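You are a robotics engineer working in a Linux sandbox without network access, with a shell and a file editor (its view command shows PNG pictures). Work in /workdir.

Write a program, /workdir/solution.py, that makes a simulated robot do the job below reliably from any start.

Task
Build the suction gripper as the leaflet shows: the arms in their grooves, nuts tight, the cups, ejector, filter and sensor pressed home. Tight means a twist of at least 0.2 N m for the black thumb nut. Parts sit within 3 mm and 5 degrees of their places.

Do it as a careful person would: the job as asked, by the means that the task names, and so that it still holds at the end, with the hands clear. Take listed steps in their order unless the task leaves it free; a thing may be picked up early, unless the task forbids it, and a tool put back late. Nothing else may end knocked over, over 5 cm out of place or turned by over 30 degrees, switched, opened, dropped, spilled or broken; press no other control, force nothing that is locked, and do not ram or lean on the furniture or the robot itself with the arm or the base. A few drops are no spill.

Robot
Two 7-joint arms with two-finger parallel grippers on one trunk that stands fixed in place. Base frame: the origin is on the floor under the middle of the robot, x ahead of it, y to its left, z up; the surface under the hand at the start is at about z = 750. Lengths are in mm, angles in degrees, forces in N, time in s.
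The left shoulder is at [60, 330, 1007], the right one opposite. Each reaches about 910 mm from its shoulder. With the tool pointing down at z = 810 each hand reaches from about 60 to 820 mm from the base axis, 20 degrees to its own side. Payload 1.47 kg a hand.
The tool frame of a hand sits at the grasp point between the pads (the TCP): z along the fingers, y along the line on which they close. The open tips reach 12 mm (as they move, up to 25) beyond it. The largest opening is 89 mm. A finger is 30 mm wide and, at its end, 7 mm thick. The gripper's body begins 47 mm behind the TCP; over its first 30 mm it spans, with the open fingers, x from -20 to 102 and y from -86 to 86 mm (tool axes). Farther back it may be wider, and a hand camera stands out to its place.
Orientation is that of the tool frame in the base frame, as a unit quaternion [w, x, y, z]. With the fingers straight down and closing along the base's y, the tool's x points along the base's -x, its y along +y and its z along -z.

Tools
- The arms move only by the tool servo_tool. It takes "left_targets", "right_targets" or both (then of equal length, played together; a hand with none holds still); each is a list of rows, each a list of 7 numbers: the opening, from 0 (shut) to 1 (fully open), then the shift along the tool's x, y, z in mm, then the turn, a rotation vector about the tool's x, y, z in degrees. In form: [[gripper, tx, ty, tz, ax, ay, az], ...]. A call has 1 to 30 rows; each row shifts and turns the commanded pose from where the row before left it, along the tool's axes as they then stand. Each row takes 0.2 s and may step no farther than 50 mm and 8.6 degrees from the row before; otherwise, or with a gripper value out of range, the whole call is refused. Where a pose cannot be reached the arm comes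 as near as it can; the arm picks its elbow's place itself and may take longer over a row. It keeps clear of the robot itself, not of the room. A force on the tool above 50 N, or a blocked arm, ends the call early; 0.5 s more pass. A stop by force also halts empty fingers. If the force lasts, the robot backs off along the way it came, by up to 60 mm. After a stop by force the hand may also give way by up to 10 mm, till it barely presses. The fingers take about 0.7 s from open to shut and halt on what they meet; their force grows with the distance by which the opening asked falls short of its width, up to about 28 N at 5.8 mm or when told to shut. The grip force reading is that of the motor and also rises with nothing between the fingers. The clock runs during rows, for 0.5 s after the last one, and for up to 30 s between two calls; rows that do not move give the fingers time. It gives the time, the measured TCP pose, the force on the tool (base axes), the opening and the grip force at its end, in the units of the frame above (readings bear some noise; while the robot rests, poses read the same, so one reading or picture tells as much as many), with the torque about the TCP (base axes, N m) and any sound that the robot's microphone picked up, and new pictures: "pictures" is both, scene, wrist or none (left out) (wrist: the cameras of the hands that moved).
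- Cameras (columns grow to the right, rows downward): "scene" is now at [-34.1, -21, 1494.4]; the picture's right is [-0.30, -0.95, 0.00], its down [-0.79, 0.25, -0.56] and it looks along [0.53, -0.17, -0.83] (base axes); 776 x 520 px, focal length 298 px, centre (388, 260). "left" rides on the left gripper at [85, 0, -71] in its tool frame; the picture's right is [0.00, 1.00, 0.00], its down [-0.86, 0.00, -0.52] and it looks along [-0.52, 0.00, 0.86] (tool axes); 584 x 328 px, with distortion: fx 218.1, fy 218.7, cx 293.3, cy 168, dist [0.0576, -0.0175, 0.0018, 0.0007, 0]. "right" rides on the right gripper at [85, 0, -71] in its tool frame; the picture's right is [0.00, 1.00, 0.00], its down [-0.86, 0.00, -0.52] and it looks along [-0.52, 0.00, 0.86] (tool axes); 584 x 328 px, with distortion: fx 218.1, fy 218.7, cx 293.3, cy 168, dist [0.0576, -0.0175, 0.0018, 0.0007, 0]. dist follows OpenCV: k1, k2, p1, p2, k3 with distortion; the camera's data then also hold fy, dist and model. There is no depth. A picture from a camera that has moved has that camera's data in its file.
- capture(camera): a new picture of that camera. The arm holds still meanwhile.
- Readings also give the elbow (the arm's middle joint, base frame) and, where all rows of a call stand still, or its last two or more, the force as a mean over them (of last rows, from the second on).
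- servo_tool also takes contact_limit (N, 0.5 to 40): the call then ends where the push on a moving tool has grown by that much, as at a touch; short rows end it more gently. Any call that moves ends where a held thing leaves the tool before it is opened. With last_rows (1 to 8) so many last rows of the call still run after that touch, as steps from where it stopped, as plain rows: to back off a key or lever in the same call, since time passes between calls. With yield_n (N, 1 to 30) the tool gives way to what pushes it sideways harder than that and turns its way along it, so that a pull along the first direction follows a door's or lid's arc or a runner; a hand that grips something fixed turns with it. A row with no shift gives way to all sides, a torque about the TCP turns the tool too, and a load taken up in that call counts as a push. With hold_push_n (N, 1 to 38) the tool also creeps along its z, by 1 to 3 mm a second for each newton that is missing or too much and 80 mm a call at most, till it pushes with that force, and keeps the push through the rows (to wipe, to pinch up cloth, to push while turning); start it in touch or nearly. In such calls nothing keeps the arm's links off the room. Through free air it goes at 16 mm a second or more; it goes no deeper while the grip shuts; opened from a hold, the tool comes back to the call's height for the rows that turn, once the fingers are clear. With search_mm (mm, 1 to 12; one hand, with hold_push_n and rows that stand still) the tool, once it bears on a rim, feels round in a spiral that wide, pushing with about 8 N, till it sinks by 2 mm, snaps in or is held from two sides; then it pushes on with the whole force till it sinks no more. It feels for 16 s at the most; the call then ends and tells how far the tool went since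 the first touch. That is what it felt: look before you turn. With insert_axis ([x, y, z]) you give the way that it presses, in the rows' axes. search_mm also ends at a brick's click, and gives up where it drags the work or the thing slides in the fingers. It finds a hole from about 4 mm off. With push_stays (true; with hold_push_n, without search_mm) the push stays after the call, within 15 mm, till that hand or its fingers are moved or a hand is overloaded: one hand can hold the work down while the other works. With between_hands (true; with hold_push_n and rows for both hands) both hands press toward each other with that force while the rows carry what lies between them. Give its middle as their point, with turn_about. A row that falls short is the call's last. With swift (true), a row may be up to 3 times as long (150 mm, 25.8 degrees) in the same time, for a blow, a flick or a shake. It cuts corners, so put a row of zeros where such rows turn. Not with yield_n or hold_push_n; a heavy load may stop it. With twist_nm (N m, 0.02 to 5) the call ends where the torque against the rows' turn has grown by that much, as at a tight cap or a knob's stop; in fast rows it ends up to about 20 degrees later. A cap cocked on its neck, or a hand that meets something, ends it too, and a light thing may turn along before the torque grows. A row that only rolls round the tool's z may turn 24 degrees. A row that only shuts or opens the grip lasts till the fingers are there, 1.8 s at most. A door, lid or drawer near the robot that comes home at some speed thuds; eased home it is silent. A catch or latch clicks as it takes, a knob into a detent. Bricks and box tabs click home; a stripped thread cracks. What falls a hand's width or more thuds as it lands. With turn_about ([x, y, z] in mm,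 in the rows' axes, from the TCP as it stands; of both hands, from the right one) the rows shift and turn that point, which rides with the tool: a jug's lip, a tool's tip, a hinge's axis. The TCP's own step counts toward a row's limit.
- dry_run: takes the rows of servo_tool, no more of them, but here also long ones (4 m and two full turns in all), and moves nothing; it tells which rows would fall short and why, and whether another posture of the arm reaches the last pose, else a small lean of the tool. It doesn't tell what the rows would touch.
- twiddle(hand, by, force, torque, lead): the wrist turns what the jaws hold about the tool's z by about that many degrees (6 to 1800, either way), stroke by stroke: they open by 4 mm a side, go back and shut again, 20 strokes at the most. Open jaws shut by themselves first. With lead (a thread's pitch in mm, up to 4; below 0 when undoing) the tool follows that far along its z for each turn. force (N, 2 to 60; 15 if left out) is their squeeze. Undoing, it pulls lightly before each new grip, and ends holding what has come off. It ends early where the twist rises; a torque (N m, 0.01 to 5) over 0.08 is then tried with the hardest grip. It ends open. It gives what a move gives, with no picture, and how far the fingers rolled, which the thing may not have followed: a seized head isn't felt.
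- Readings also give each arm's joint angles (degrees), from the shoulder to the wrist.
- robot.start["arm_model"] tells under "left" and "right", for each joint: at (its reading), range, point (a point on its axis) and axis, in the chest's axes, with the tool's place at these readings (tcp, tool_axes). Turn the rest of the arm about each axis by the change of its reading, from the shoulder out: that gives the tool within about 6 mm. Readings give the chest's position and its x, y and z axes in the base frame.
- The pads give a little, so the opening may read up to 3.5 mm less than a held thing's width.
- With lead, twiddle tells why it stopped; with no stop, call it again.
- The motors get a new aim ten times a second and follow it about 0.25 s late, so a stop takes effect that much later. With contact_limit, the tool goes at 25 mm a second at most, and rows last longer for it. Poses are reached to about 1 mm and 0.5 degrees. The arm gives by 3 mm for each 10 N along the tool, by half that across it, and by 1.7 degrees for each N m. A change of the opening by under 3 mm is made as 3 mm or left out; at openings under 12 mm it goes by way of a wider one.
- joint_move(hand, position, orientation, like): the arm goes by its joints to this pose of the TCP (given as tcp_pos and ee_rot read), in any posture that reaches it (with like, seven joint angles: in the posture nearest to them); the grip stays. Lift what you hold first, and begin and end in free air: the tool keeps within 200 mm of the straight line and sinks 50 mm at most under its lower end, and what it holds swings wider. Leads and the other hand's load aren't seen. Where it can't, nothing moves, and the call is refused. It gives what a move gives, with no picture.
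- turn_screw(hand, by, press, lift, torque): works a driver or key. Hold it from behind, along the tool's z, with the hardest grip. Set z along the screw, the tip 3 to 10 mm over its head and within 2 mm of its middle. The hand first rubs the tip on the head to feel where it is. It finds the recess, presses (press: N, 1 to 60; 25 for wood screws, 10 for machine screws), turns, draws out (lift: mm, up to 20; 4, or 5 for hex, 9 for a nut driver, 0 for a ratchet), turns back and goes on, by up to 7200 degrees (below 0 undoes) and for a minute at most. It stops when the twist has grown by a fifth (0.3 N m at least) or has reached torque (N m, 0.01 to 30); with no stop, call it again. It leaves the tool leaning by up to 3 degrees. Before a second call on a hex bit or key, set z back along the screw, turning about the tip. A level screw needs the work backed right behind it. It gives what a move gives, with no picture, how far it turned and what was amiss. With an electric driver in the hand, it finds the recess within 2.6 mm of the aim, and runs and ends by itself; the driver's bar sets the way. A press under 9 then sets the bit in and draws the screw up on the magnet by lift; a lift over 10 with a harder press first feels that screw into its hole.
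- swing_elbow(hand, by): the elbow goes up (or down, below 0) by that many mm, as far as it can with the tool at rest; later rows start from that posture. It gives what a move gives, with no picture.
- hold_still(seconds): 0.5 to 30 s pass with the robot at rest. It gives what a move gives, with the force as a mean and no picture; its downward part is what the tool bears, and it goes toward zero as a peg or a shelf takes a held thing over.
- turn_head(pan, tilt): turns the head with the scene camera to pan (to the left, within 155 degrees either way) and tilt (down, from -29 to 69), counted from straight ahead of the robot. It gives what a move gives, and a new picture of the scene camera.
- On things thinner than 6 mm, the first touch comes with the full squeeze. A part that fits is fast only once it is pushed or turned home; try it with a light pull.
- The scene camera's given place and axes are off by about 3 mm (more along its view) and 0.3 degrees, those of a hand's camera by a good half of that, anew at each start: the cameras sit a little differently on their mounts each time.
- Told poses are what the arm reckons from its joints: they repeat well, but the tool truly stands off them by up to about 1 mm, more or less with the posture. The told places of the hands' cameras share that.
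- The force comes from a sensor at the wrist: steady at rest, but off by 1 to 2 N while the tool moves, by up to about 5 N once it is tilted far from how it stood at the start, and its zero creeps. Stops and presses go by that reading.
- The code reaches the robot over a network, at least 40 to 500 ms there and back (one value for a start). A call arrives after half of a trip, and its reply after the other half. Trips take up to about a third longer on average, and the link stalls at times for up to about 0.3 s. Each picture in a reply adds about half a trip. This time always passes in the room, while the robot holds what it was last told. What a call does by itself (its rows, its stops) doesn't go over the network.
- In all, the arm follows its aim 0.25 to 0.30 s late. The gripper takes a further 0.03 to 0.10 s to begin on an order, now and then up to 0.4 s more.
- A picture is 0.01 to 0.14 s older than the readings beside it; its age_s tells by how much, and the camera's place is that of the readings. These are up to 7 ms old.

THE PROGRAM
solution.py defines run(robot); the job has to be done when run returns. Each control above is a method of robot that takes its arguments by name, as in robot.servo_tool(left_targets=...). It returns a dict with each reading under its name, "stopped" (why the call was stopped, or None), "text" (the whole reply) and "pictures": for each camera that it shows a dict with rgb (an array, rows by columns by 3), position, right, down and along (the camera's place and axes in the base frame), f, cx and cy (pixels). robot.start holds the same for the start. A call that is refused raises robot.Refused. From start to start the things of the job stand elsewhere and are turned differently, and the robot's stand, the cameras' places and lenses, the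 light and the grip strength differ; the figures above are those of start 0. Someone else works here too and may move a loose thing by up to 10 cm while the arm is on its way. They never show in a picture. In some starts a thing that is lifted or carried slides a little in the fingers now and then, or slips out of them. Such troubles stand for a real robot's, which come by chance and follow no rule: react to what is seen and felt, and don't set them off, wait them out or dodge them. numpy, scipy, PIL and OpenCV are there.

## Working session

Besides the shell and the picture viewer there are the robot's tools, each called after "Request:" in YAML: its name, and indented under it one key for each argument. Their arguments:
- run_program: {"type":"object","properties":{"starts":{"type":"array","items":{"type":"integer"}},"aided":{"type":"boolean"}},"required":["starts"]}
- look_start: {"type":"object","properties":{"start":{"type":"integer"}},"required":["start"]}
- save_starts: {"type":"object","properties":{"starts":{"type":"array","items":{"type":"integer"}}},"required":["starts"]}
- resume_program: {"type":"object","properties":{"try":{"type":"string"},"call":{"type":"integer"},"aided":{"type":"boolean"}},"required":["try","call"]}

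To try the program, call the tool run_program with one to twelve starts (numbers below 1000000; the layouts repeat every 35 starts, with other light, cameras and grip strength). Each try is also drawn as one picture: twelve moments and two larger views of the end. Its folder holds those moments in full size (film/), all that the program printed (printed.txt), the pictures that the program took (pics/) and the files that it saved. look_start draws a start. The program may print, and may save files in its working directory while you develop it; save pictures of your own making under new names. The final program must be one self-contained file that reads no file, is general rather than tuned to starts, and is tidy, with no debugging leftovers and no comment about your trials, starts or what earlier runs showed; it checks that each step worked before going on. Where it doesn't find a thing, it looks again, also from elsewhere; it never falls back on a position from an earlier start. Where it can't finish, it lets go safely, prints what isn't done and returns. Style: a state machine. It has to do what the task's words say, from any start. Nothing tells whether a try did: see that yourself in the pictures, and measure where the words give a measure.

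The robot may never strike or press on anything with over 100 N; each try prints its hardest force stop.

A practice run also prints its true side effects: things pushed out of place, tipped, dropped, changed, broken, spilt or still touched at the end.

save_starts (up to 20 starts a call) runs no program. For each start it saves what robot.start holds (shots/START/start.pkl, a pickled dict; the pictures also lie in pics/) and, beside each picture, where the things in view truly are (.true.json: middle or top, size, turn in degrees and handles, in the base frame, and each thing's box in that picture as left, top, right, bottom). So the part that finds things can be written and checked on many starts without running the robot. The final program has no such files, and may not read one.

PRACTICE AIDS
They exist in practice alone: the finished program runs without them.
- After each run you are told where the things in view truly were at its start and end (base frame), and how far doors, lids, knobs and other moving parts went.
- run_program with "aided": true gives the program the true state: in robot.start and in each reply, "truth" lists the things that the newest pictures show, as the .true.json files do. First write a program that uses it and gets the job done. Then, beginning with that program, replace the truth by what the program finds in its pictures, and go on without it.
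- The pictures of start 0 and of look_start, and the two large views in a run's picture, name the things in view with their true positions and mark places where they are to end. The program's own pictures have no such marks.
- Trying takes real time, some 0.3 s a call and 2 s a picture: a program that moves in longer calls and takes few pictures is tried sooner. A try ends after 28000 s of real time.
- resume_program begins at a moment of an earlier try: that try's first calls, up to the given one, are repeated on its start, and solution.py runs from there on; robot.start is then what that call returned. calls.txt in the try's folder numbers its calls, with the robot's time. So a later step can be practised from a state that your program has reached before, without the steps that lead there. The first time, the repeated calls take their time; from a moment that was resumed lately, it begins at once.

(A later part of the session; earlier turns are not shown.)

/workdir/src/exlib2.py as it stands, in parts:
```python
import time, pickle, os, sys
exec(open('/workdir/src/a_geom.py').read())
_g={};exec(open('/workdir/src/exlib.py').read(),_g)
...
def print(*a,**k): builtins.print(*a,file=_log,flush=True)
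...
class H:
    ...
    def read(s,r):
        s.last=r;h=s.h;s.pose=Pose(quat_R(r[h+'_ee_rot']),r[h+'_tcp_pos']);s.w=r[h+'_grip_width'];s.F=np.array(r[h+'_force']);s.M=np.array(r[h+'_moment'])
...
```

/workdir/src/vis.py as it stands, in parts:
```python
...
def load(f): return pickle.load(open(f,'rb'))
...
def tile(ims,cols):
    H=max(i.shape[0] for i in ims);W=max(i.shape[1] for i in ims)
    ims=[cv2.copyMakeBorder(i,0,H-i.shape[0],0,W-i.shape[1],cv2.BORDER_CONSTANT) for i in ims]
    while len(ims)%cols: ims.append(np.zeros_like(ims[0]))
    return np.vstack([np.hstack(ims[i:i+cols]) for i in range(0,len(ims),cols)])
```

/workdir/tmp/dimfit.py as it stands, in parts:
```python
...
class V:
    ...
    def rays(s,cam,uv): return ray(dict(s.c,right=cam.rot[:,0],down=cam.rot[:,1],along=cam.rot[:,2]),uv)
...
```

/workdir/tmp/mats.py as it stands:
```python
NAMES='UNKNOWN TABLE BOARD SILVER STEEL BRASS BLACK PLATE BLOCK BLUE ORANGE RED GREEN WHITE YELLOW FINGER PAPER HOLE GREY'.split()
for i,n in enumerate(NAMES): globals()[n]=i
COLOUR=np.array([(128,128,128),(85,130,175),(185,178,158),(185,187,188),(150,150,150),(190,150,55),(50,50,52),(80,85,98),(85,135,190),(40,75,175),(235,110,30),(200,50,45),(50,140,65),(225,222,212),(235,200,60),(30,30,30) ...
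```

View /workdir/tmp/g.png

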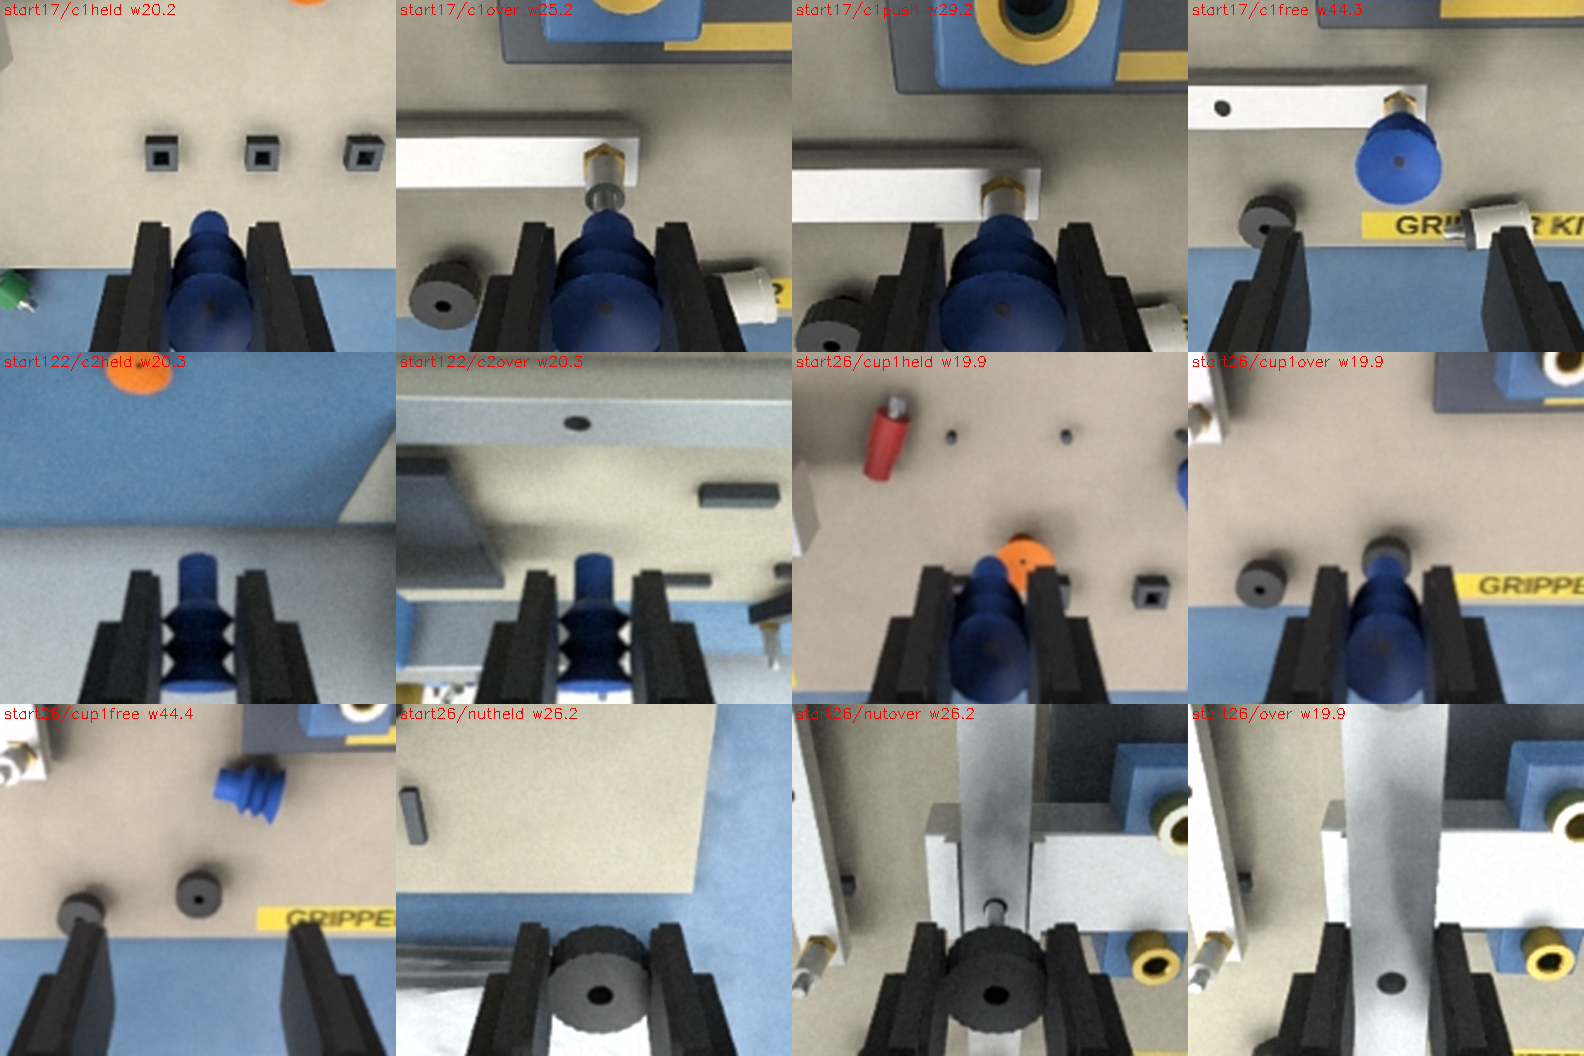

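```bash
cd /workdir; python - <<'E'
import pickle,numpy as np
for l in (0,6,19):
    s=pickle.load(open(f'shots/{l}/start.pkl','rb'))
    print({k:v for k,v in s.items() if k not in('pictures','text','arm_model','truth')})
print(s['arm_model']['left']); print({k:(v if k!='rgb' else v.shape) for k,v in s['pictures']['left'].items()})
Z=[];L=[]
for l in range(35):
    s=pickle.load(open(f'shots/{l}/start.pkl','rb'));Z.append(s['chest position']+s['left_tcp_pos']+s['right_tcp_pos'])
    for h in('left','right'): p=s['pictures'][h];L.append([p['f'],p['fy'],p['cx'],p['cy'],*p['dist']])
print(np.min(Z,0),np.max(Z,0));print(np.min(L,0),np.max(L,0))
E
grep -h -o "stopped[^|]*" runs/0*/printed.txt runs/0*/log.txt | cut -c1-200 | sed 's/[0-9.]\+/N/g' | sort | uniq -c | sort -rn | head -30; grep -h -i "search\|sank\|felt" runs/0*/printed.txt | cut -c100-520 | head -8
```

```text
{'stopped': None, 'time_s': 0.0, 'left_tcp_pos': [445.9, 124.7, 1028.0], 'left_ee_rot': [0.0, 0.0, 1.0, 0.0], 'left_force': [0.0, 0.0, 0.0], 'left_moment': [0.0, 0.0, 0.0], 'left_grip_width': 88.8, 'left_grip_force': 0.0, 'left_joint angles': [52.0, -8.7, -22.3, 115.6, -3.4, 72.5, -149.1], 'left_elbow': [78.1, 338.8, 1304.0], 'right_tcp_pos': [418.1, -199.4, 1083.9], 'right_ee_rot': [0.0, 0.0, 1.0, 0.0], 'right_force': [0.0, 0.0, 0.0], 'right_moment': [0.0, 0.0, 0.0], 'right_grip_width': 88.8, 'right_grip_force': 0.0, 'right_joint angles': [80.8, -30.4, -45.9, 115.8, -21.4, 86.7, -139.5], 'right_elbow': [78.0, -450.9, 1278.0], 'chest position': [0.1, -0.0, 1007.0], 'chest axes': [[1.0, 0.0, 0.0], [0.0, 1.0, 0.0], [0.0, 0.0, 1.0]], 'head pan, tilt': [-17.3, 56.0]}
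{'stopped': None, 'time_s': 0.0, 'left_tcp_pos': [370.0, 128.0, 1107.3], 'left_ee_rot': [0.001, 0.0, 1.0, -0.001], 'left_force': [0.0, 0.0, 0.0], 'left_moment': [0.0, 0.0, 0.0], 'left_grip_width': 88.7, 'left_grip_force': 0.1, 'left_joint angles': [53.5, -21.5, -16.1, 114.3, -5.8, 86.4, -141.2], 'left_elbow': [35.9, 386.9, 1298.0], 'right_tcp_pos': [310.2, -642.8, 1048.6], 'right_ee_rot': [0.0, 0.0, 1.0, 0.0], 'right_force': [0.0, 0.0, 0.0], 'right_moment': [0.0, 0.0, 0.0], 'right_grip_width': 88.7, 'right_grip_force': 0.1, 'right_joint angles': [-48.8, -15.3, -2.3, 119.3, -0.6, 76.0, 129.2], 'right_elbow': [41.1, -310.9, 1303.0], 'chest position': [0.1, -0.1, 1006.9], 'chest axes': [[1.0, 0.0, 0.0], [0.0, 1.0, 0.0], [0.0, 0.0, 1.0]], 'head pan, tilt': [-11.0, 53.4]}
{'stopped': None, 'time_s': 0.0, 'left_tcp_pos': [390.8, 248.2, 1084.1], 'left_ee_rot': [0.0, 0.0, 1.0, 0.0], 'left_force': [0.0, 0.0, 0.0], 'left_moment': [0.0, 0.0, 0.0], 'left_grip_width': 88.7, 'left_grip_force': 0.0, 'left_joint angles': [52.1, -31.4, -28.2, 122.7, -14.3, 85.7, -151.4], 'left_elbow': [9.9, 433.7, 1280.8], 'right_tcp_pos': [390.8, -26.1, 1067.3], 'right_ee_rot': [0.0, 0.0, 1.0, 0.0], 'right_force': [0.0, 0.0, 0.0], 'right_moment': [0.0, 0.0, 0.0], 'right_grip_width': 88.7, 'right_grip_force': 0.1, 'right_joint angles': [38.5, -5.9, 3.8, 107.0, 0.4, 78.9, -137.8], 'right_elbow': [74.9, -314.0, 1304.0], 'chest position': [-0.1, -0.1, 1007.0], 'chest axes': [[1.0, 0.0, 0.0], [0.0, 1.0, 0.0], [0.0, 0.0, 1.0]], 'head pan, tilt': [0.0, 52.8]}
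{'at': [52.14, -31.39, -28.16, 122.65, -14.28, 85.72, -151.35], 'range': [[-175.0, 175.0], [-116.0, 118.0], [-175.0, 175.0], [-3.0, 181.0], [-175.0, 175.0], [-95.0, 178.0], [-175.0, 175.0]], 'point': [[60.0, 330.0, 0.0], [60.0, 330.0, 0.0], [-33.7, 450.5, 250.1], [10.2, 434.5, 274.2], [323.9, 284.8, 323.8], [323.9, 284.8, 323.8], [390.7, 248.3, 226.8]], 'axis': [[0.0, 0.0, -1.0], [0.7895, 0.6137, 0.0], [0.3196, -0.4112, -0.8537], [0.4488, 0.8592, -0.2458], [-0.8751, 0.4783, 0.074], [0.4796, 0.8775, 0.0003], [-0.0006, 0.0, 1.0]], 'slides': [False, False, False, False, False, False, False], 'tcp': [390.8, 248.3, 77.0], 'tool_axes': [[-1.0, 0.0002, -0.0006], [0.0002, 1.0, 0.0], [0.0006, 0.0, -1.0]]}
{'position': array([ 305.3,  248.3, 1155.8]), 'right': array([-2.0e-04,  1.0e+00, -1.8e-03]), 'down': array([0.8557, 0.0011, 0.5176]), 'along': array([ 0.5176, -0.0014, -0.8557]), 'f': 218.1, 'cx': 293.3, 'cy': 168.0, 'fy': 218.7, 'dist': array([ 0.0576, -0.0175,  0.0018,  0.0007,  0.    ]), 'model': 'radial', 'age_s': 0.049, 'rgb': (328, 584, 3)}
[-2.0000e-01 -1.0000e-01  1.0069e+03  3.3880e+02  5.9100e+01  1.0041e+03
  3.1020e+02 -6.7900e+02  1.0042e+03] [ 3.0000e-01  2.0000e-01  1.0072e+03  4.5870e+02  2.7350e+02  1.1312e+03
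  4.7600e+02 -2.6100e+01  1.1343e+03]
[ 2.181e+02  2.187e+02  2.933e+02  1.680e+02  5.760e-02 -1.750e-02
  1.800e-03  7.000e-04  0.000e+00] [ 2.181e+02  2.187e+02  2.933e+02  1.680e+02  5.760e-02 -1.750e-02
  1.800e-03  7.000e-04  0.000e+00]
     19 stopped in row N (right hand): the force on the tool changed by as much as was asked; the commanded pose now lies on the row's line, as far along as the tool got stopped in row N (right hand): the f
     12 stopped in row N (left hand): the force on the tool changed by as much as was asked; the commanded pose now lies on the row's line, as far along as the tool got stopped in row N (left hand): the force
      9 stopped in row N (right hand): the force on the tool changed by as much as was asked; the commanded pose now lies on the row's line, as far along as the tool got stopped in row N (right hand): the for
      7 stopped in row N (left hand): it sank and bears again, or is held from two sides; the commanded pose is now the measured one
      6 stopped: the twist at the wrist rose to the torque asked for
      6 stopped in row N (right hand): TOUCH
      5 stopped in row N (left hand): it sank and bears again, or is held from two sides; the commanded pose is now the measured one the left tool went since the first touch: [-N, N, -N] 
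      2 stopped stopped in row N (right hand): the force on the tool passed its limit at N N (the readings are from after the stop); the commanded pose is now the measured one
      2 stopped in row N (right hand): it sank and bears again, or is held from two sides; the commanded pose is now the measured one
      1 stopped', 'text', 'time_s', 'left_tcp_pos', 'left_ee_rot', 'left_force', 'left_moment', 'left_grip_width', 'left_grip_force', 'left_joint angles', 'left_elbow', 'right_tcp_pos', 'right_ee_rot', 'right
      1 stopped', 'text', 'taken', 'truth', 'pictures']) N
      1 stopped in row N (right hand): the held thing left the tool; the commanded pose is now the measured one heard: thud 
      1 stopped in row N (right hand): the held thing left the tool; the commanded pose is now the measured one
      1 stopped in row N (right hand): the force on the tool changed by as much as was asked; the commanded pose now lies on the row's line, as far along as the tool got heard: snap 
      1 stopped in row N (right hand): the force on the tool changed by as much as was asked; the commanded pose now lies on the row's line, as far along as the tool got
      1 stopped in row N (right hand): it sank and bears again, or is held from two sides; the commanded pose is now the measured one the right tool went since the first touch: [N, N, -N] 
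      1 stopped in row N (right hand): it sank and bears again, or is held from two sides; the commanded pose is now the measured one the right tool went since the first touch: [-N, -N, -N] 
      1 stopped in row N (left hand): the held thing left the tool; the commanded pose is now the measured one stopped in row N (left hand): the held thing left the tool; the commanded pose is now the measure
      1 stopped in row N (left hand): it sank and bears again, or is held from two sides; the commanded pose is now the measured one the left tool went since the first touch: [N, N, -N] 
      1 stopped in row N (left hand): it sank and bears again, or is held from two sides; the commanded pose is now the measured one the left tool went since the first touch: [N, -N, -N] 
0.   0.2] M [ 0.04 -0.06  0.  ] w 19.9 gf 27.7 stopped in row 4 (left hand): it sank and bears again, or is held from two sides; the commanded pose is now the measured one the left tool went since the first touch: [-1.3, 0.2, -27.0] | stopped in row 4 (left hand): it sank and bears again, or is held from two sides; the commanded pose is now the measured one
 -0.2] M [ 0.01 -0.06  0.01] w 19.9 gf 27.7 stopped in row 4 (left hand): it sank and bears again, or is held from two sides; the commanded pose is now the measured one the left tool went since the first touch: [1.7, 0.4, -26.9] | stopped in row 4 (left hand): it sank and bears again, or is held from two sides; the commanded pose is now the measured one
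0.3 -0.2] M [ 0.   -0.03  0.01] w 19.9 gf 28.3 stopped in row 4 (left hand): it sank and bears again, or is held from two sides; the commanded pose is now the measured one the left tool went since the first touch: [-0.3, 3.7, -27.0] | stopped in row 4 (left hand): it sank and bears again, or is held from two sides; the commanded pose is now the measured one
 -0.2] M [ 0.01 -0.12  0.03] w 25.5 gf 27.8 stopped in row 4 (left hand): it sank and bears again, or is held from two sides; the commanded pose is now the measured one the left tool went since the first touch: [-0.4, 0.1, -0.1] | stopped in row 4 (left hand): it sank and bears again, or is held from two sides; the commanded pose is now the measured one
9  0.5] M [-0.02  0.    0.01] w 22.1 gf 27.9 stopped in row 4 (right hand): it sank and bears again, or is held from two sides; the commanded pose is now the measured one the right tool went since the first touch: [0.5, 0.1, -2.3] | stopped in row 4 (right hand): it sank and bears again, or is held from two sides; the commanded pose is now the measured one
```

```bash
cd /workdir; cp src/a_geom.py tmp/a_geom_old.py; sed -i "s#/workdir/src/a_geom.py#/workdir/tmp/a_geom_old.py#" src/exlib2.py; sed -i "s#src/a_geom.py#tmp/a_geom_old.py#" tmp/dimfit.py
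cat > src/a_geom.py <<'E'
"""Builds the suction gripper of the leaflet with two arms, from pictures and touch.

The hand cameras find the kit's board, the gripper body and the loose parts by comparing their pictures
with models of the things. A planner picks grasps, and sets a part down for a new grasp where it lies
badly. A state machine (class Job) takes the leaflet's steps in order and checks each one.
Lengths are in mm, angles in degrees, forces in N.
"""
import functools
import itertools
from dataclasses import dataclass, field

import cv2
import numpy as np
from scipy.spatial.transform import Rotation

cv2.setNumThreads(1)

# ---------------------------------------------------------------- geometry

X, Y, Z = np.eye(3)


def vec(*values):
    return np.array(values, float)


def dot(a, b):
    return (np.asarray(a) * b).sum(-1)


def norm(v):
    return np.sqrt(dot(v, v))


def unit(v):
    return v / np.maximum(norm(v), 1e-9)[..., None]


def across(v, axis):
    """The part of v that is square to the unit vector axis."""
    return v - dot(v, axis)[..., None] * axis


def angle(a, b):
    return np.degrees(np.arccos(np.clip(dot(unit(a), unit(b)), -1, 1)))


def heading(degrees):
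    a = np.radians(degrees)
    return np.stack([np.cos(a), np.sin(a), np.zeros_like(a)], -1)


def bearing(v):
    return np.degrees(np.arctan2(v[..., 1], v[..., 0]))


def transposed(matrix):
    return np.swapaxes(matrix, -1, -2)


def turn(rotvec):
    """Rotation matrices of rotation vectors."""
    flat = Rotation.from_rotvec(np.radians(rotvec).reshape(-1, 3)).as_matrix()
    return flat.reshape(np.shape(rotvec)[:-1] + (3, 3))


def turn_of(matrix):
    return Rotation.from_matrix(matrix).as_rotvec(degrees=True)


def spin(axis, degrees):
    """Rotation matrices about the axis with this index."""
    c, s = np.cos(np.radians(degrees)), np.sin(np.radians(degrees))
    i, j = (axis + 1) % 3, (axis + 2) % 3
    matrix = np.zeros(np.shape(degrees) + (3, 3))
    matrix[..., axis, axis] = 1
    matrix[..., i, i], matrix[..., j, j], matrix[..., i, j], matrix[..., j, i] = c, c, -s, s
    return matrix


def turn_between(a, b):
    """The smallest rotation that takes direction a to direction b."""
    return turn(unit(np.cross(a, b + vec(1e-7, 2e-7, 0))) * angle(a, b)[..., None])


def grid(*lines):
    """All combinations of values from the lines, one in each row."""
    return np.stack(np.meshgrid(*lines, indexing='ij'), -1).reshape(-1, len(lines)).astype(float)


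class Pose:
    """One placement or an array of them; pose @ pose chains, pose(points) carries points."""

    def __init__(self, rot=np.eye(3), pos=(0, 0, 0)):
        rot, pos = np.asarray(rot, float), np.asarray(pos, float)
        shape = np.broadcast_shapes(rot.shape[:-2], pos.shape[:-1])
        self.rot, self.pos = np.broadcast_to(rot, shape + (3, 3)), np.broadcast_to(pos, shape + (3,))

    @staticmethod
    def stack(poses):
        return Pose(np.concatenate([p.rot.reshape(-1, 3, 3) for p in poses]),
                    np.concatenate([p.pos.reshape(-1, 3) for p in poses]))

    def __len__(self):
        return len(self.pos)

    def __getitem__(self, index):
        return Pose(self.rot[index], self.pos[index])

    def __matmul__(self, other):
        return Pose(self.rot @ other.rot, (self.rot @ other.pos[..., None])[..., 0] + self.pos)

    def __call__(self, points):
        points = np.asarray(points)
        return points @ transposed(self.rot) + (self.pos if points.ndim == 1 else self.pos[..., None, :])

    def inverse(self):
        back = np.linalg.inv(self.rot)
        return Pose(back, -(back @ self.pos[..., None])[..., 0])

    def shifted(self, by):
        return Pose(self.rot, self.pos + by)

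    def turned(self, rot, about):
        return Pose(rot, about) @ self.shifted(-about)

    @property
    def axis(self):
        return self.rot[..., 2]


class Solid:
    """Boxes (x0, x1, y0, y1, z0, z1, material) and upright cones (x, y, z0, z1, r0, r1, material)."""

    def __init__(self, boxes=(), cones=(), spacing=2.0):
        self.boxes = np.array(boxes, float).reshape(-1, 7)
        self.cones = np.array(cones, float).reshape(-1, 7)
        self.material = np.r_[self.boxes[:, 6], self.cones[:, 6]].astype(np.uint8)
        x, y, z0, z1, r0, r1 = self.cones[:, :6].T
        r = np.maximum(r0, r1)
        self.bounds = np.r_[self.boxes[:, :6], np.c_[x - r, x + r, y - r, y + r, z0, z1]].reshape(-1, 3, 2)
        self.corners = np.stack([self.bounds[:, (0, 1, 2), pick]
                                 for pick in itertools.product((0, 1), repeat=3)], 1)
        self.low, self.high = self.bounds[..., 0].min(0), self.bounds[..., 1].max(0)
        self.middle = (self.low + self.high) / 2
        self.spacing = spacing

    def hull(self, margin=0.0):
        """Corners of the box round the whole solid."""
        return grid(*zip(self.low - margin, self.high + margin))

    def _steps(self, length, spacing=None):
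        count = max(1, int(length / (spacing or self.spacing) + 0.37))
        return (np.arange(count) + 0.5) / count

    @functools.cached_property
    def _sharp_edges(self):
        points, tangents = [], []
        for bounds in self.bounds[:len(self.boxes)]:
            for a, j, k in itertools.product(range(3), (0, 1), (0, 1)):
                length = bounds[a, 1] - bounds[a, 0]
                if length >= 1:
                    line = np.tile(np.roll([0, bounds[a - 2, j], bounds[a - 1, k]], a), (len(self._steps(length)), 1))
                    line[:, a] = bounds[a, 0] + length * self._steps(length)
                    points.append(line)
                    tangents.append(np.tile(np.eye(3)[a], (len(line), 1)))
        for x, y, z0, z1, r0, r1, _ in self.cones:
            for z, r in ((z1, r1), (z0, r0))[:1 if z1 - z0 < 0.5 else 2]:
                out = heading(360 * self._steps(max(2 * np.pi * r, 12 * self.spacing)))
                points.append(vec(x, y, z) + r * out)
                tangents.append(np.cross(Z, out))
        flanks = [(*c[:6], s) for c in self.cones if c[3] - c[2] > 1 for s in self._steps(c[3] - c[2])]
        return np.vstack(points), np.vstack(tangents), np.array(flanks).reshape(-1, 7)

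    def edges(self, eye):
        """Points and tangents of all edges, and of the cones' outlines as seen from eye."""
        points, tangents, flanks = self._sharp_edges
        x, y, z0, z1, r0, r1, share = flanks.T
        slope = (r1 - r0) / (z1 - z0)
        to_eye = np.c_[eye[0] - x, eye[1] - y]
        cosine = (r0 + slope * (eye[2] - z0)) / np.maximum(norm(to_eye), 1e-6)
        half = np.degrees(np.arccos(np.clip(cosine, -1, 1)))
        points, tangents = [points], [tangents]
        for side in (-1, 1):
            out = heading(bearing(to_eye) + side * half)
            line = np.c_[x, y, z0 + share * (z1 - z0)] + out * (r0 + share * (r1 - r0))[:, None]
            points.append(line[abs(cosine) < 1])
            tangents.append(unit(Z + out * slope[:, None])[abs(cosine) < 1])
        return np.vstack(points), np.vstack(tangents)

    @functools.lru_cache(maxsize=200)
    def skin(self, spacing):
        """Points spread over all faces."""
        points = []
        for bounds in self.bounds[:len(self.boxes)]:
            lines = [np.linspace(low, high, int(np.ceil((high - low) / spacing)) + 1) for low, high in bounds]
            points += [grid(*[bounds[b] if b == a else lines[b] for b in range(3)]) for a in range(3)]
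        for x, y, z0, z1, r0, r1, _ in self.cones:
            count = int(np.ceil(np.hypot(z1 - z0, r1 - r0) / spacing)) + 1
            rings = list(zip(np.linspace(z0, z1, count), np.linspace(r0, r1, count)))
            rings += [(z, r) for z, rim in ((z0, r0), (z1, r1)) for r in np.arange(0, rim, spacing)]
            for z, r in rings:
                count = 4 * int(np.ceil(np.pi * r / 2 / spacing)) or 1
                points.append(vec(x, y, z) + r * heading(np.arange(count) * 360 / count))
        return np.unique(np.vstack(points).round(2), axis=0)

    def cast(self, pose, eye, rays, pieces=None):
        """How far along each ray from eye the solid at each pose is met (inf if never), and its material there."""
        back = pose.inverse()
        start = np.moveaxis(back(eye).astype(np.float32)[..., None], -2, 0)
        step = np.moveaxis(back.rot.astype(np.float32) @ rays.T.astype(np.float32), -2, 0) + np.float32(1e-9)
        depth = np.full(step.shape[1:], np.inf, np.float32)
        material = np.zeros(depth.shape, np.uint8)
        with np.errstate(all='ignore'):
            for i in range(len(self.material)) if pieces is None else pieces:
                if i < len(self.boxes):
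                    reach, met = self._meet_box(self.bounds[i].tolist(), start, step)
                else:
                    reach, met = self._meet_cone(self.cones[i - len(self.boxes)].tolist(), start, step)
                met &= (reach > 0) & (reach < depth)
                np.copyto(depth, reach, where=met)
                np.copyto(material, self.material[i], where=met)
        return depth, material

    @staticmethod
    def _meet_box(bounds, start, step):
        ends = [((low - s) / d, (high - s) / d) for (low, high), s, d in zip(bounds, start, step)]
        near = functools.reduce(np.maximum, [np.minimum(*pair) for pair in ends])
        far = functools.reduce(np.minimum, [np.maximum(*pair) for pair in ends])
        return near, near <= far

    @staticmethod
    def _meet_cone(cone, start, step):
        x, y, z0, z1, r0, r1, _ = cone
        (ox, oy, oz), (dx, dy, dz) = (start[0] - x, start[1] - y, start[2]), step
        slope = (r1 - r0) / (z1 - z0)
        radius = r0 + slope * (oz - z0)
        flat, toward, off = dx * dx + dy * dy, ox * dx + oy * dy, ox * ox + oy * oy
        a, b = flat - slope * slope * dz * dz, toward - slope * radius * dz
        flank = (-b - np.sqrt(b * b - a * (off - radius * radius))) / a
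        on_flank = abs(oz - (z0 + z1) / 2 + flank * dz) <= (z1 - z0) / 2
        above = (oz > (z0 + z1) / 2).astype(np.float32)
        cap = (z0 + above * (z1 - z0) - oz) / dz
        on_cap = (cap * (cap * flat + 2 * toward) <= (r0 + above * (r1 - r0)) ** 2 - off) & ((oz > z1) | (oz < z0))
        return np.where(on_cap, cap, flank), on_cap | on_flank


def lathe(profile, x=0.0, y=0.0):
    """Cones of a turned shape from rows (z0, z1, r0, r1, material)."""
    return [(x, y, *row) for row in profile]


def mirrored(boxes):
    """The boxes together with their mirror images across y = 0."""
    return list(boxes) + [(x0, x1, -y1, -y0, *rest) for x0, x1, y0, y1, *rest in boxes]

E
cat > src/b_models.py <<'E'

# ---------------------------------------------------------------- the things

(OTHER, TABLE, BOARD, SILVER, STEEL, BRASS, BLACK, PLATE, BLOCK, BLUE, ORANGE, RED, GREEN, WHITE, YELLOW,
 FINGER, PAPER, CLOTH, HOLE, GREY) = range(20)

# The board and the body have their origins under the body's middle, on the board's top.
TABLE_TOP, BOARD_THICKNESS = 750.0, 8.0
STUDS = (112.0, -112.0, 0.0)
PORTS = ((26.0, 56.0), (-26.0, 56.0), (0.0, -56.0))
SOCKETS = (-200.0, -262.0, -324.0)
PANEL = (-188.8, 129.0, -370.0, 370.0, -BOARD_THICKNESS, 0.0, BOARD)
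RESTS = [(15 + side * half - 4, 15 + side * half + 4, y - 15, y + 15, 0, 8, GREY)
         for y, half in ((196, 54), (258, 35), (320, 54)) for side in (-1, 1)]
BLOCKS = [(-100, -80, y - 10, y + 10, 0, 12, GREY) for y in SOCKETS]
KIT_BOARD = Solid(
    [PANEL, (-183, -164.7, -75, 75, 0, 0.2, YELLOW), *RESTS, *BLOCKS,
     *[(-94.6, -85.4, y - 4.6, y + 4.6, 12, 12.1, HOLE) for y in SOCKETS]],
    [(x, y, 0, 8, 2.9, 2.9, GREY) for x in (15, 80) for y in SOCKETS], spacing=4)
BODY = Solid(
    [(-65, 65, -90, 90, 0, 12, PLATE), (-60, -52, -40, 40, 12, 12.2, YELLOW),
     (-19.2, 19.2, -135, 135, 41, 67, SILVER),
     (19.2, 41.7, 41.3, 70.6, 43.5, 66.8, BLOCK), (-41.7, -19.2, 41.3, 70.6, 43.5, 66.8, BLOCK),
     *[(-19.2, 19.2, y + side - 2, y + side + 2, 67, 72, SILVER) for y in STUDS for side in (-14, 14)]],
    [(0, 0, 12, 32, 28, 28, SILVER), (0, 0, 32, 41, 38, 38, SILVER),
     *[(0, y, 67, 94, 2.8, 2.8, STEEL) for y in STUDS],
     *[(x, y, 66.8, 77.4, 7.9, 7.9, BRASS) for x, y in PORTS],
     *[(x, y, 77.4, 77.5, 4.2, 4.2, HOLE) for x, y in PORTS]], spacing=3)

# What stands round the board: the leaflet behind it, stacked cloth at its left, a heap of cloth at its right.
LEAFLET = Solid([(0, 6, -206, 206, -6, 300, PAPER)])
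LEAFLET_PLACE = Pose(spin(1, 30.8), (188.0, 0, 4))
CLOTHS = Solid([(-199, 173, 403, 700, -8, 34, CLOTH), (-155, 82, -625, -432, -8, 122, CLOTH)])


@dataclass(eq=False)
class Kind:
    """A kind of part. Its origin is the middle of its lower end, and z points up once it is mounted."""
    name: str
    count: int
    solid: Solid
    colour: int
    rests: tuple
    reach: float = 0.0
    soft: bool = False

    @property
    def is_arm(self):
        return self.reach > 0


def arm_kind(name, count, half, reach, colour):
    nipple = [(14, 18, 7.4, 7.4, BRASS), (18, 36, 6.1, 6.1, STEEL), (36, 45, 3.4, 3.4, STEEL)]
    cones = lathe(nipple, reach) + lathe(nipple, -reach) + lathe([(14, 14.1, 3.5, 3.5, HOLE)])
    return Kind(name, count, Solid([(-half, half, -10, 10, 0, 14, colour)], cones), colour, (0, 90), reach)


def round_kind(name, count, colour, rests, profile, soft=False):
    return Kind(name, count, Solid(cones=lathe(profile), spacing=1.5), colour, rests, soft=soft)


STEM = (0, 10, 4, 4, STEEL)
LONG_ARM = arm_kind('long arm', 2, 90, 78, SILVER)
SHORT_ARM = arm_kind('short arm', 1, 62, 50, BLACK)
NUT = round_kind('thumb nut', 3, BLACK, (0, 50, 90, 180), [
    (0, 8, 6.5, 6.5, BLACK), (8, 19, 13.3, 13.3, BLACK), (19, 19.1, 3, 3, HOLE)])
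BLUE_CUP = round_kind('blue cup', 4, BLUE, (0, 71, 83, 180), [
    (0, 12, 7.6, 7.6, BLUE), (12, 16, 7.6, 13, BLUE), (16, 19.3, 13, 8, BLUE), (19.3, 23, 8, 13, BLUE),
    (23, 27, 13, 8, BLUE), (27, 32, 8, 15, BLUE)], soft=True)
ORANGE_CUP = round_kind('orange cup', 2, ORANGE, (0, 68, 180), [
    (0, 12, 8, 8, ORANGE), (12, 18, 8, 9.2, ORANGE), (18, 25, 9.2, 18, ORANGE)], soft=True)
EJECTOR = round_kind('ejector', 1, RED, (0, 90, 180), [STEM, (10, 30, 9, 9, RED), (30, 46, 7.5, 7.5, RED)])
FILTER = round_kind('filter', 1, WHITE, (0, 89, 180), [
    STEM, (10, 15, 10.6, 10.6, GREY), (15, 39, 10.2, 10.2, WHITE), (39, 43, 11, 11, WHITE)])
SENSOR = round_kind('sensor', 1, GREEN, (0, 90, 180), [STEM, (10, 15.5, 7, 7, STEEL), (15.5, 34, 12, 12, GREEN)])
FITTINGS = (EJECTOR, FILTER, SENSOR)
KINDS = (BLUE_CUP, ORANGE_CUP, EJECTOR, SENSOR, LONG_ARM, SHORT_ARM, NUT, FILTER)

# The gripper, in the tool's frame.
FULL_OPENING = 88.8
CAMERA_MOUNT = Pose(np.array([Y, (-0.8554, 0, -0.5180), (-0.5180, 0, 0.8554)]).T, (85, 0, -70.8))
PALM = Solid([(-28, 28, -53, 53, -75, -47, FINGER), (-38, 38, -53, 53, -150, -75, FINGER),
              (-60, -33, -16, 16, -121, -82, FINGER), (38, 110, -15, 15, -100, -67, FINGER),
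              (-38, 38, -38, 38, -195, -150, FINGER)])


def fingertip(width):
    """How far the fingers reach beyond the TCP at this opening."""
    return np.sqrt(55 ** 2 - (width / 2 - 9) ** 2) - 29.8


def fingers(width):
    """The fingers as the hand's camera sees them."""
    y, tip = width / 2, fingertip(width) - 2.55
    return Solid(mirrored([(-13.8, 13.8, y, y + 1.05, tip - 38, tip + 0.7, FINGER),
                           (-16.1, 16.1, y + 1.05, y + 7.2, tip - 39, tip, FINGER),
                           (-8.3, 8.3, y + 7.2, y + 14, tip - 50, tip - 9.3, FINGER)]), spacing=1.5)


@functools.lru_cache(maxsize=None)
def jaws(width):
    """The room that the fingers and their links take up."""
    y, tip = width / 2, fingertip(width)
    knuckle = vec(*[np.interp(width, (0, 22, 45, 89), line) for line in ((52, 62.5, 72.5, 87), (-38, -42, -50, -70))])
    corners = np.linspace(vec(y + 19, tip - 38), knuckle, 5)
    links = [(-9, 9, y, out, -75, z, FINGER) for out, z in zip(corners[1:, 0], corners[:-1, 1])]
    return Solid(mirrored([(-16, 16, y, y + 7.2, tip - 39, tip, FINGER),
                           (-9, 9, y + 7.2, y + 14, tip - 50, tip - 11, FINGER), *links]))

E
cat > src/c_hands.py <<'E'

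# ---------------------------------------------------------------- the robot

SHOULDER = {'left': vec(60, 330, 1007), 'right': vec(60, -330, 1007)}
JOINT_SIGNS = {'left': vec(-1, 1, -1, 1, -1, 1, -1), 'right': np.ones(7)}
JOINT_LOW, JOINT_HIGH = vec(-175, -116, -175, -3, -175, -95, -175), vec(175, 118, 175, 181, 175, 178, 175)
UPPER_ARM, FOREARM, WRIST = vec(52.5, 0, 293), vec(-77.5, 0, 342.5), vec(-76, 0, 246.8)
FLANGE = spin(2, 180)
DOWN = spin(1, 180)
ARM_STYLES = ((0, 1), (25, 1), (-25, 1), (50, 1), (-50, 1), (0, -1), (30, -1), (-30, -1))


def forward(side, joints):
    """The tool's pose, the elbow and the wrist at these joint angles."""
    q = np.moveaxis(joints * JOINT_SIGNS[side], -1, 0)
    upper = spin(2, q[0]) @ spin(1, q[1]) @ spin(2, q[2])
    fore = upper @ spin(1, q[3])
    hand = fore @ spin(2, q[4]) @ spin(1, q[5])
    elbow = SHOULDER[side] + upper @ UPPER_ARM
    wrist = elbow + fore @ FOREARM
    return Pose(hand @ spin(2, q[6]) @ FLANGE, wrist + hand @ WRIST), elbow, wrist


def posture(side, tool, style):
    """Joint angles for the tool's poses with the elbow's swing and the wrist's side of style, and how
    awkward they are: inf where the arm can't take them with room to spare."""
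    swing, flip = np.radians(style[0]), style[1]
    upper_length, fore_length = norm(UPPER_ARM), norm(FOREARM)
    offset = np.degrees(np.arctan2(UPPER_ARM[0], UPPER_ARM[2]) - np.arctan2(FOREARM[0], FOREARM[2]))
    z = tool.axis
    centre = tool.pos - WRIST[2] * z - SHOULDER[side]
    along = unit(centre) - 0.3 * Z
    for _ in range(12):
        y = flip * unit(np.cross(along, z))
        wrist = centre - WRIST[0] * np.cross(y, z)
        span, out = norm(wrist), unit(wrist)
        cosine = (span ** 2 - upper_length ** 2 - fore_length ** 2) / (2 * upper_length * fore_length)
        bend = np.degrees(np.arccos(np.clip(cosine, -1, 1))) + offset
        chord = UPPER_ARM + spin(1, bend) @ FOREARM
        level = unit(np.cross(Z, out))
        hinge = np.cos(swing) * level + np.sin(swing) * np.cross(out, level)
        upper = np.stack([np.cross(hinge, out), hinge, out], -1) @ spin(1, -bearing(chord[..., (2, 0)]))
        fore = upper @ spin(1, bend)
        along = fore[..., 2]
    hand = np.stack([np.cross(y, z), y, z], -1)
    m, n = transposed(fore) @ hand, transposed(hand) @ tool.rot @ FLANGE
    sign = np.where(dot(upper[..., :2, 2], out[..., :2]) >= 0, 1.0, -1.0)
    joints = JOINT_SIGNS[side] * np.degrees(np.stack([
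        np.arctan2(sign * upper[..., 1, 2], sign * upper[..., 0, 2]),
        sign * np.arccos(np.clip(upper[..., 2, 2], -1, 1)),
        np.arctan2(sign * upper[..., 2, 1], -sign * upper[..., 2, 0]), np.radians(bend),
        np.arctan2(-m[..., 0, 1], m[..., 1, 1]), np.arctan2(-m[..., 2, 0], m[..., 2, 2]),
        np.arctan2(n[..., 1, 0], n[..., 0, 0])], -1))
    slack = upper_length + fore_length - span
    room = np.minimum(joints - JOINT_LOW, JOINT_HIGH - joints).min(-1)
    cost = (abs(style[0]) / 12 + 4 * (flip < 0) + np.maximum(25 - slack, 0) ** 2 / 60
            + np.maximum(35 - room, 0) / 5 + np.maximum(15 - abs(joints[..., 5]), 0) / 5 + abs(joints[..., 6]) / 120)
    reached = (slack > 3) & (room > 10) & (norm(forward(side, joints)[0].pos - tool.pos) < 1)
    return joints, np.where(reached, cost, np.inf)


def best_posture(side, tools, rise=0.0):
    """For an array of poses: the least awkward joint angles from which the tool can also rise, their style and cost."""
    joints, styles, costs = np.zeros((len(tools), 7)), np.zeros(len(tools), int), np.full(len(tools), np.inf)
    near = norm(tools.pos - WRIST[2] * tools.axis - SHOULDER[side]) < norm(UPPER_ARM) + norm(FOREARM) - WRIST[0]
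    for number, style in enumerate(ARM_STYLES):
        todo = np.flatnonzero(near & (costs > 2 + abs(style[0]) / 12 + 4 * (style[1] < 0)))
        if len(todo):
            found, cost = posture(side, tools[todo], style)
            if rise:
                raised, cost_raised = posture(side, tools[todo].shifted(rise * Z), style)
                cost = np.where(abs(raised - found).max(-1) < 40, np.maximum(cost, cost_raised), np.inf)
            better = cost < costs[todo]
            joints[todo[better]], styles[todo[better]], costs[todo[better]] = found[better], number, cost[better]
    return joints, styles, costs


class Mishap(Exception):
    """A step went otherwise than planned."""


class Link:
    """The connection to the robot, with its newest readings."""

    def __init__(self, robot):
        self.robot, self.reply = robot, robot.start

    def call(self, name, **arguments):
        try:
            reply = getattr(self.robot, name)(**arguments)
        except self.robot.Refused as refusal:
            raise Mishap(f'{name} was refused: {refusal}') from refusal
        if 'left_tcp_pos' in reply:
            self.reply = reply
        return reply


class Hand:
    """One arm with its gripper. Rows go from the commanded pose, which is tracked in aim."""

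    def __init__(self, link, side):
        self.link, self.side = link, side
        self.aim, self.opening = self.pose, FULL_OPENING
        self.camera = CAMERA_MOUNT

    def _read(self, name):
        return np.array(self.link.reply[f'{self.side}_{name}'], float)

    @property
    def pose(self):
        return Pose(Rotation.from_quat(np.roll(self._read('ee_rot'), -1)).as_matrix(), self._read('tcp_pos'))

    @property
    def joints(self):
        return self._read('joint angles')

    @property
    def width(self):
        return float(self._read('grip_width'))

    @property
    def force(self):
        return self._read('force')

    @property
    def compliance(self):
        """How far the tool gives way to a force, in mm for each N."""
        joints, axis = self.joints, self.pose.axis
        lever = (forward(self.side, joints + 0.1 * np.eye(7))[0].pos - forward(self.side, joints)[0].pos) / np.radians(0.1)
        return 0.85e-6 * lever.T @ lever + 0.15 * (np.eye(3) + np.outer(axis, axis))

    def rows_to(self, goal, stride):
        shift, twist = goal.pos - self.aim.pos, turn_of(self.aim.rot.T @ goal.rot)
        count = int(max(1, np.ceil(norm(shift) / stride), np.ceil(norm(twist) / 6)))
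        frames = self.aim.rot @ turn(np.arange(count)[:, None] * twist / count)
        return [[self.opening / FULL_OPENING, *(shift @ frame / count).tolist(), *(twist / count).tolist()]
                for frame in frames]

    def servo(self, rows, **options):
        return self.link.call('servo_tool', **{f'{self.side}_targets': rows}, **options)

    def move(self, goal, opening=None, stride=30.0, **options):
        """Goes straight toward goal and gives the reply of the last call, which may tell of a stop."""
        if opening is not None:
            self.opening = float(np.clip(opening, 0, FULL_OPENING))
        start, rows = self.aim, self.rows_to(goal, stride)
        for first in range(0, len(rows), 30):
            reply = self.servo(rows[first:first + 30], **options)
            if reply['stopped'] and "on the row's line" in reply['text']:
                way = unit(goal.pos - start.pos)
                self.aim = Pose(goal.rot, start.pos + way * dot(self.pose.pos - start.pos, way))
                return reply
            if reply['stopped'] or 'out of reach' in reply['text']:
                self.aim = self.pose
                return reply
        self.aim = goal
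        return reply

    def go(self, goal, opening=None, stride=30.0, **options):
        """Goes straight to goal through free air."""
        for _ in range(2):
            reply = self.move(goal, opening, stride, **options)
            if reply['stopped']:
                raise Mishap(f'the {self.side} hand was stopped: {reply["stopped"]}')
            if norm(self.pose.pos - goal.pos) < 2.2 and norm(turn_of(self.pose.rot.T @ goal.rot)) < 1.5:
                return
            self.aim = self.pose
        raise Mishap(f'the {self.side} hand fell short of its aim')

    def set_opening(self, opening):
        return self.move(self.aim, opening)

    def swing(self, goal, joints):
        """Goes to goal by the joints."""
        quaternion = np.roll(Rotation.from_matrix(np.array(goal.rot)).as_quat(), 1)
        reply = self.link.call('joint_move', hand=self.side, position=goal.pos.tolist(),
                               orientation=quaternion.tolist(), like=joints.tolist())
        if reply['stopped'] or norm(self.pose.pos - goal.pos) > 8:
            self.aim = self.pose
            raise Mishap(f'the {self.side} arm was stopped on its way: {reply["stopped"]}')
        self.aim = goal

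E
cat > tmp/t.py <<'E'
import time
for f in 'a_geom b_models c_hands'.split(): exec(open(f'src/{f}.py').read())
import pickle
s=pickle.load(open('shots/19/start.pkl','rb'))
for h in ('left','right'):
    T,e,w=forward(h,np.array(s[h+'_joint angles']));print(T.pos,s[h+'_tcp_pos'],e,s[h+'_elbow'])
g=grid(np.arange(0,360,15),np.arange(-60,61,10))
T=Pose(spin(2,g[:,0])@spin(1,-g[:,1])@DOWN,(700,-200,780))
t=time.time();q,st,c=best_posture('right',T,60);print(time.time()-t)
np.set_printoptions(linewidth=200,precision=0,suppress=True);print(c.reshape(24,13).T);print(st.reshape(24,13).T)
N=Pose(turn(np.random.randn(200,3)*50),np.random.randn(200,3)*3);rays=np.c_[np.random.randn(600,2)*.05,-np.ones(600)]
t=time.time();d,m=BLUE_CUP.solid.cast(N,vec(0,0,300),rays);print(time.time()-t,np.isfinite(d).mean())
t=time.time();d,m=LONG_ARM.solid.cast(N,vec(0,0,300),rays);print(time.time()-t,np.isfinite(d).mean())
E
python tmp/t.py
```

```text
[ 390.81510581  248.77666699 1083.71223692] [390.8, 248.2, 1084.1] [  10.06173933  434.53516032 1281.19668192] [9.9, 433.7, 1280.8]
[ 390.95348405  -26.3672512  1067.04820353] [390.8, -26.1, 1067.3] [  75.04270663 -313.58861365 1303.83266898] [74.9, -314.0, 1304.0]
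0.0367581844329834
[[inf inf inf inf inf inf inf  1.  1.  1.  1.  3.  5.  4.  4.  2.  1.  1.  1.  4. inf inf inf inf]
 [inf inf inf inf inf inf 13.  1.  1.  1.  1.  1.  3.  3.  3.  1.  1.  1.  1.  1. inf inf inf inf]
 [inf inf inf inf inf inf  2.  1.  1.  1.  1.  3.  3.  5.  3.  1.  1.  1.  1.  1. inf inf inf inf]
 [inf inf inf inf inf inf  1.  1.  1.  1.  1.  1.  3.  3.  3.  1.  1.  1.  1.  1.  2. inf inf inf]
 [inf inf inf inf  8.  1.  1.  1.  1.  1.  1.  0.  0.  0.  0.  0.  1.  1.  1.  1.  1.  3. inf inf]
 [ 8. 10.  6.  3.  1.  1.  1.  1.  1.  1.  0.  0.  0.  0.  0.  0.  0.  1.  1.  1.  1.  1.  2.  4.]
 [ 6.  8.  5.  3.  1.  1.  1.  1.  1.  0.  0.  0.  0.  0.  0.  0.  0.  1.  1.  1.  1.  1.  1.  4.]
 [ 5.  6.  3.  1.  1.  1.  1.  1.  1.  0.  0.  0.  0.  0.  0.  0.  0.  0.  1.  1.  1.  1.  1.  3.]
 [ 3.  5.  3.  1.  1.  1.  1.  1.  0.  2. inf inf inf inf inf inf  7.  1.  1.  1.  1.  1.  1.  1.]
 [ 3.  3.  3.  1.  1.  1.  1.  1.  2. inf inf inf inf inf inf inf inf inf  1.  1.  1.  1.  1.  1.]
 [ 3.  5.  3.  1.  1.  1.  1.  1. inf inf inf inf inf inf inf inf inf inf  2.  1.  1.  1.  1.  3.]
 [ 3.  3.  3.  1.  1.  1.  0.  0. inf inf inf inf inf inf inf inf inf inf 13.  0.  1.  1.  1.  0.]
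 [ 3.  7.  0.  0.  0.  0.  0.  3. inf inf inf inf inf inf inf inf inf inf inf  0.  0.  0.  0.  0.]]
[[0 0 0 0 0 0 0 0 0 0 0 0 1 5 2 0 0 0 0 0 0 0 0 0]
 [0 0 0 0 0 0 4 0 0 0 0 0 1 2 2 0 0 0 0 0 0 0 0 0]
 [0 0 0 0 0 0 0 0 0 0 0 1 1 3 2 0 0 0 0 0 0 0 0 0]
 [0 0 0 0 0 0 0 0 0 0 0 0 1 2 2 0 0 0 0 0 0 0 0 0]
 [0 0 0 0 0 0 0 0 0 0 0 0 0 0 0 0 0 0 0 0 0 0 0 0]
 [1 4 0 0 0 0 0 0 0 0 0 0 0 0 0 0 0 0 0 0 0 0 0 1]
 [3 4 2 0 0 0 0 0 0 0 0 0 0 0 0 0 0 0 0 0 0 0 0 0]
 [1 4 2 0 0 0 0 0 0 0 0 0 0 0 0 0 0 0 0 0 0 0 0 0]
 [1 2 0 0 0 0 0 0 0 0 0 0 0 0 0 0 0 0 0 0 0 0 0 0]
 [1 2 2 0 0 0 0 0 0 0 0 0 0 0 0 0 0 0 0 0 0 0 0 0]
 [1 3 2 0 0 0 0 0 0 0 0 0 0 0 0 0 0 0 0 0 0 0 0 1]
 [1 2 2 0 0 0 0 0 0 0 0 0 0 0 0 0 0 0 4 0 0 0 0 0]
 [0 2 0 0 0 0 0 0 0 0 0 0 0 0 0 0 0 0 0 0 0 0 0 0]]
0.01650524139404297 0.2921166666666667
0.01563119888305664 0.503625
```

```bash
cd /workdir
cat > tmp/rec.py <<'E'

import pickle,os
def viewpoint(side,eye,target):
    along=unit(target-eye);right=unit(across(Y,along));rolls=np.arange(0,360,15.)
    cams=Pose(np.stack([right,np.cross(along,right),along],-1)@spin(2,rolls),eye)
    tools=cams@CAMERA_MOUNT.inverse()
    q,st,c=best_posture(side,tools)
    c=c+2*np.sin(np.radians(rolls))**2+np.where(angle(tools.axis,-Z)>62,np.inf,0)
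    i=c.argmin();return tools[i],q[i],c[i]
def run(robot):
    s=int(os.getcwd().split('start')[-1].split('_')[0]);T=pickle.load(open('/workdir/tmp/truth0.pkl','rb'))[s%35]
    B=np.r_[pickle.load(open('/workdir/tmp/bodies.pkl','rb'))[s%35],758]
    log=open('log.txt','w');link=Link(robot);H={h:Hand(link,h) for h in SHOULDER};shots=[]
    def swing(h,T,q):
        t=link.reply['time_s']
        try: h.swing(T,q)
        except Mishap as e: print(h.side,T.pos,e,file=log,flush=True);return False
        print(h.side,T.pos.round(),(h.pose.pos-T.pos).round(1),(h.joints-q).round(),q.round(),round(link.reply['time_s']-t,1),file=log,flush=True);return True
    def park(h):
        sg=1 if h.side=='left' else -1
        T=Pose(spin(2,180+sg*40)@DOWN,(300,sg*560,1080))[None];q,_,c=best_posture(h.side,T);swing(h,T[0],q[0])
    def snap(h,tag):
        r=robot.capture(camera=h.side);shots.append(dict(tag=tag,side=h.side,picture=r['pictures'][h.side],truth=r.get('truth'),width=h.width,pose=(np.array(h.pose.rot),np.array(h.pose.pos))))
        pickle.dump(shots,open('shots.pkl','wb'))
    def shot(h,eye,target,tag):
        T,q,c=viewpoint(h.side,eye,target)
        if np.isfinite(c) and swing(h,T,q): snap(h,tag)
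        else: print('no shot',tag,file=log)
    rng=np.random.default_rng(s)
    parts=[t for t in T if 'shirt' not in t['name'] and 'body' not in t['name']]
    odd=[t for t in parts if t['tilt']>12 and t['name'][:3] not in('red','whi','gre')]
    rest=[t for t in parts if not any(t is o for o in odd)]
    close=(odd+[rest[i] for i in rng.permutation(len(rest))])[:7]
    park(H['right'])
    for side,sg in(('left',1),('right',-1)):
        h=H[side];m=vec(1,sg,1);N=vec(640,-70,758)
        shot(h,N+m*(-150,170,340),N+m*(-60,190,0),'s')
        shot(h,B+m*(-290,150,290),B+m*(-220,170,0),'s')
        shot(h,B+m*(-90,390,280),B+m*(-50,340,0),'s')
        shot(h,B+m*(120,300,290),B+m*(50,250,0),'s')
        shot(h,B+m*(90,50,300),B+m*(20,50,0),'s')
        for t in close:
            p=np.array(t['centre'])
            if (p[1]>0)!=(sg>0): continue
            g=grid(np.arange(0,360,30),[-30,-20,0,20,30]);R=spin(2,g[:,0])@spin(1,-g[:,1])@DOWN
            P=Pose(R,p+95*Z-R[...,2]*20);q,st,c=best_posture(side,P,90);c=c+abs(g[:,1])/10+rng.random(len(c))*2
            cam=P(vec(110,0,-67));c[cam[:,0]-B[0]>165+0.6*(cam[:,2]-758)]=np.inf
            cam=P(np.array([[0,87,-70],[0,-87,-70],[110,0,-67.],[0,60,12],[0,-60,12]]));c[((cam[...,1]-B[1]<-410)&(cam[...,2]<895)).any(1)]=np.inf
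            if (np.abs(p[:2]-B[:2])<[130,200]).all(): P=P.shifted(25*Z)
            i=c.argmin()
            if not np.isfinite(c[i]): continue
            up=P[i].shifted(70*Z)
            if swing(h,up,posture(side,up[None],ARM_STYLES[st[i]])[0][0]):
                try: h.go(P[i],stride=45);snap(h,'close '+t['name']+' %s'%t['centre']);h.go(up,stride=45)
                except Mishap as e: print(e,file=log)
        if sg>0: park(h)
    print('done',link.reply['time_s'],file=log,flush=True)
E
cat src/a_geom.py src/b_models.py src/c_hands.py tmp/rec.py > solution.py; python -c "import solution"
```

```text
(no output)
```

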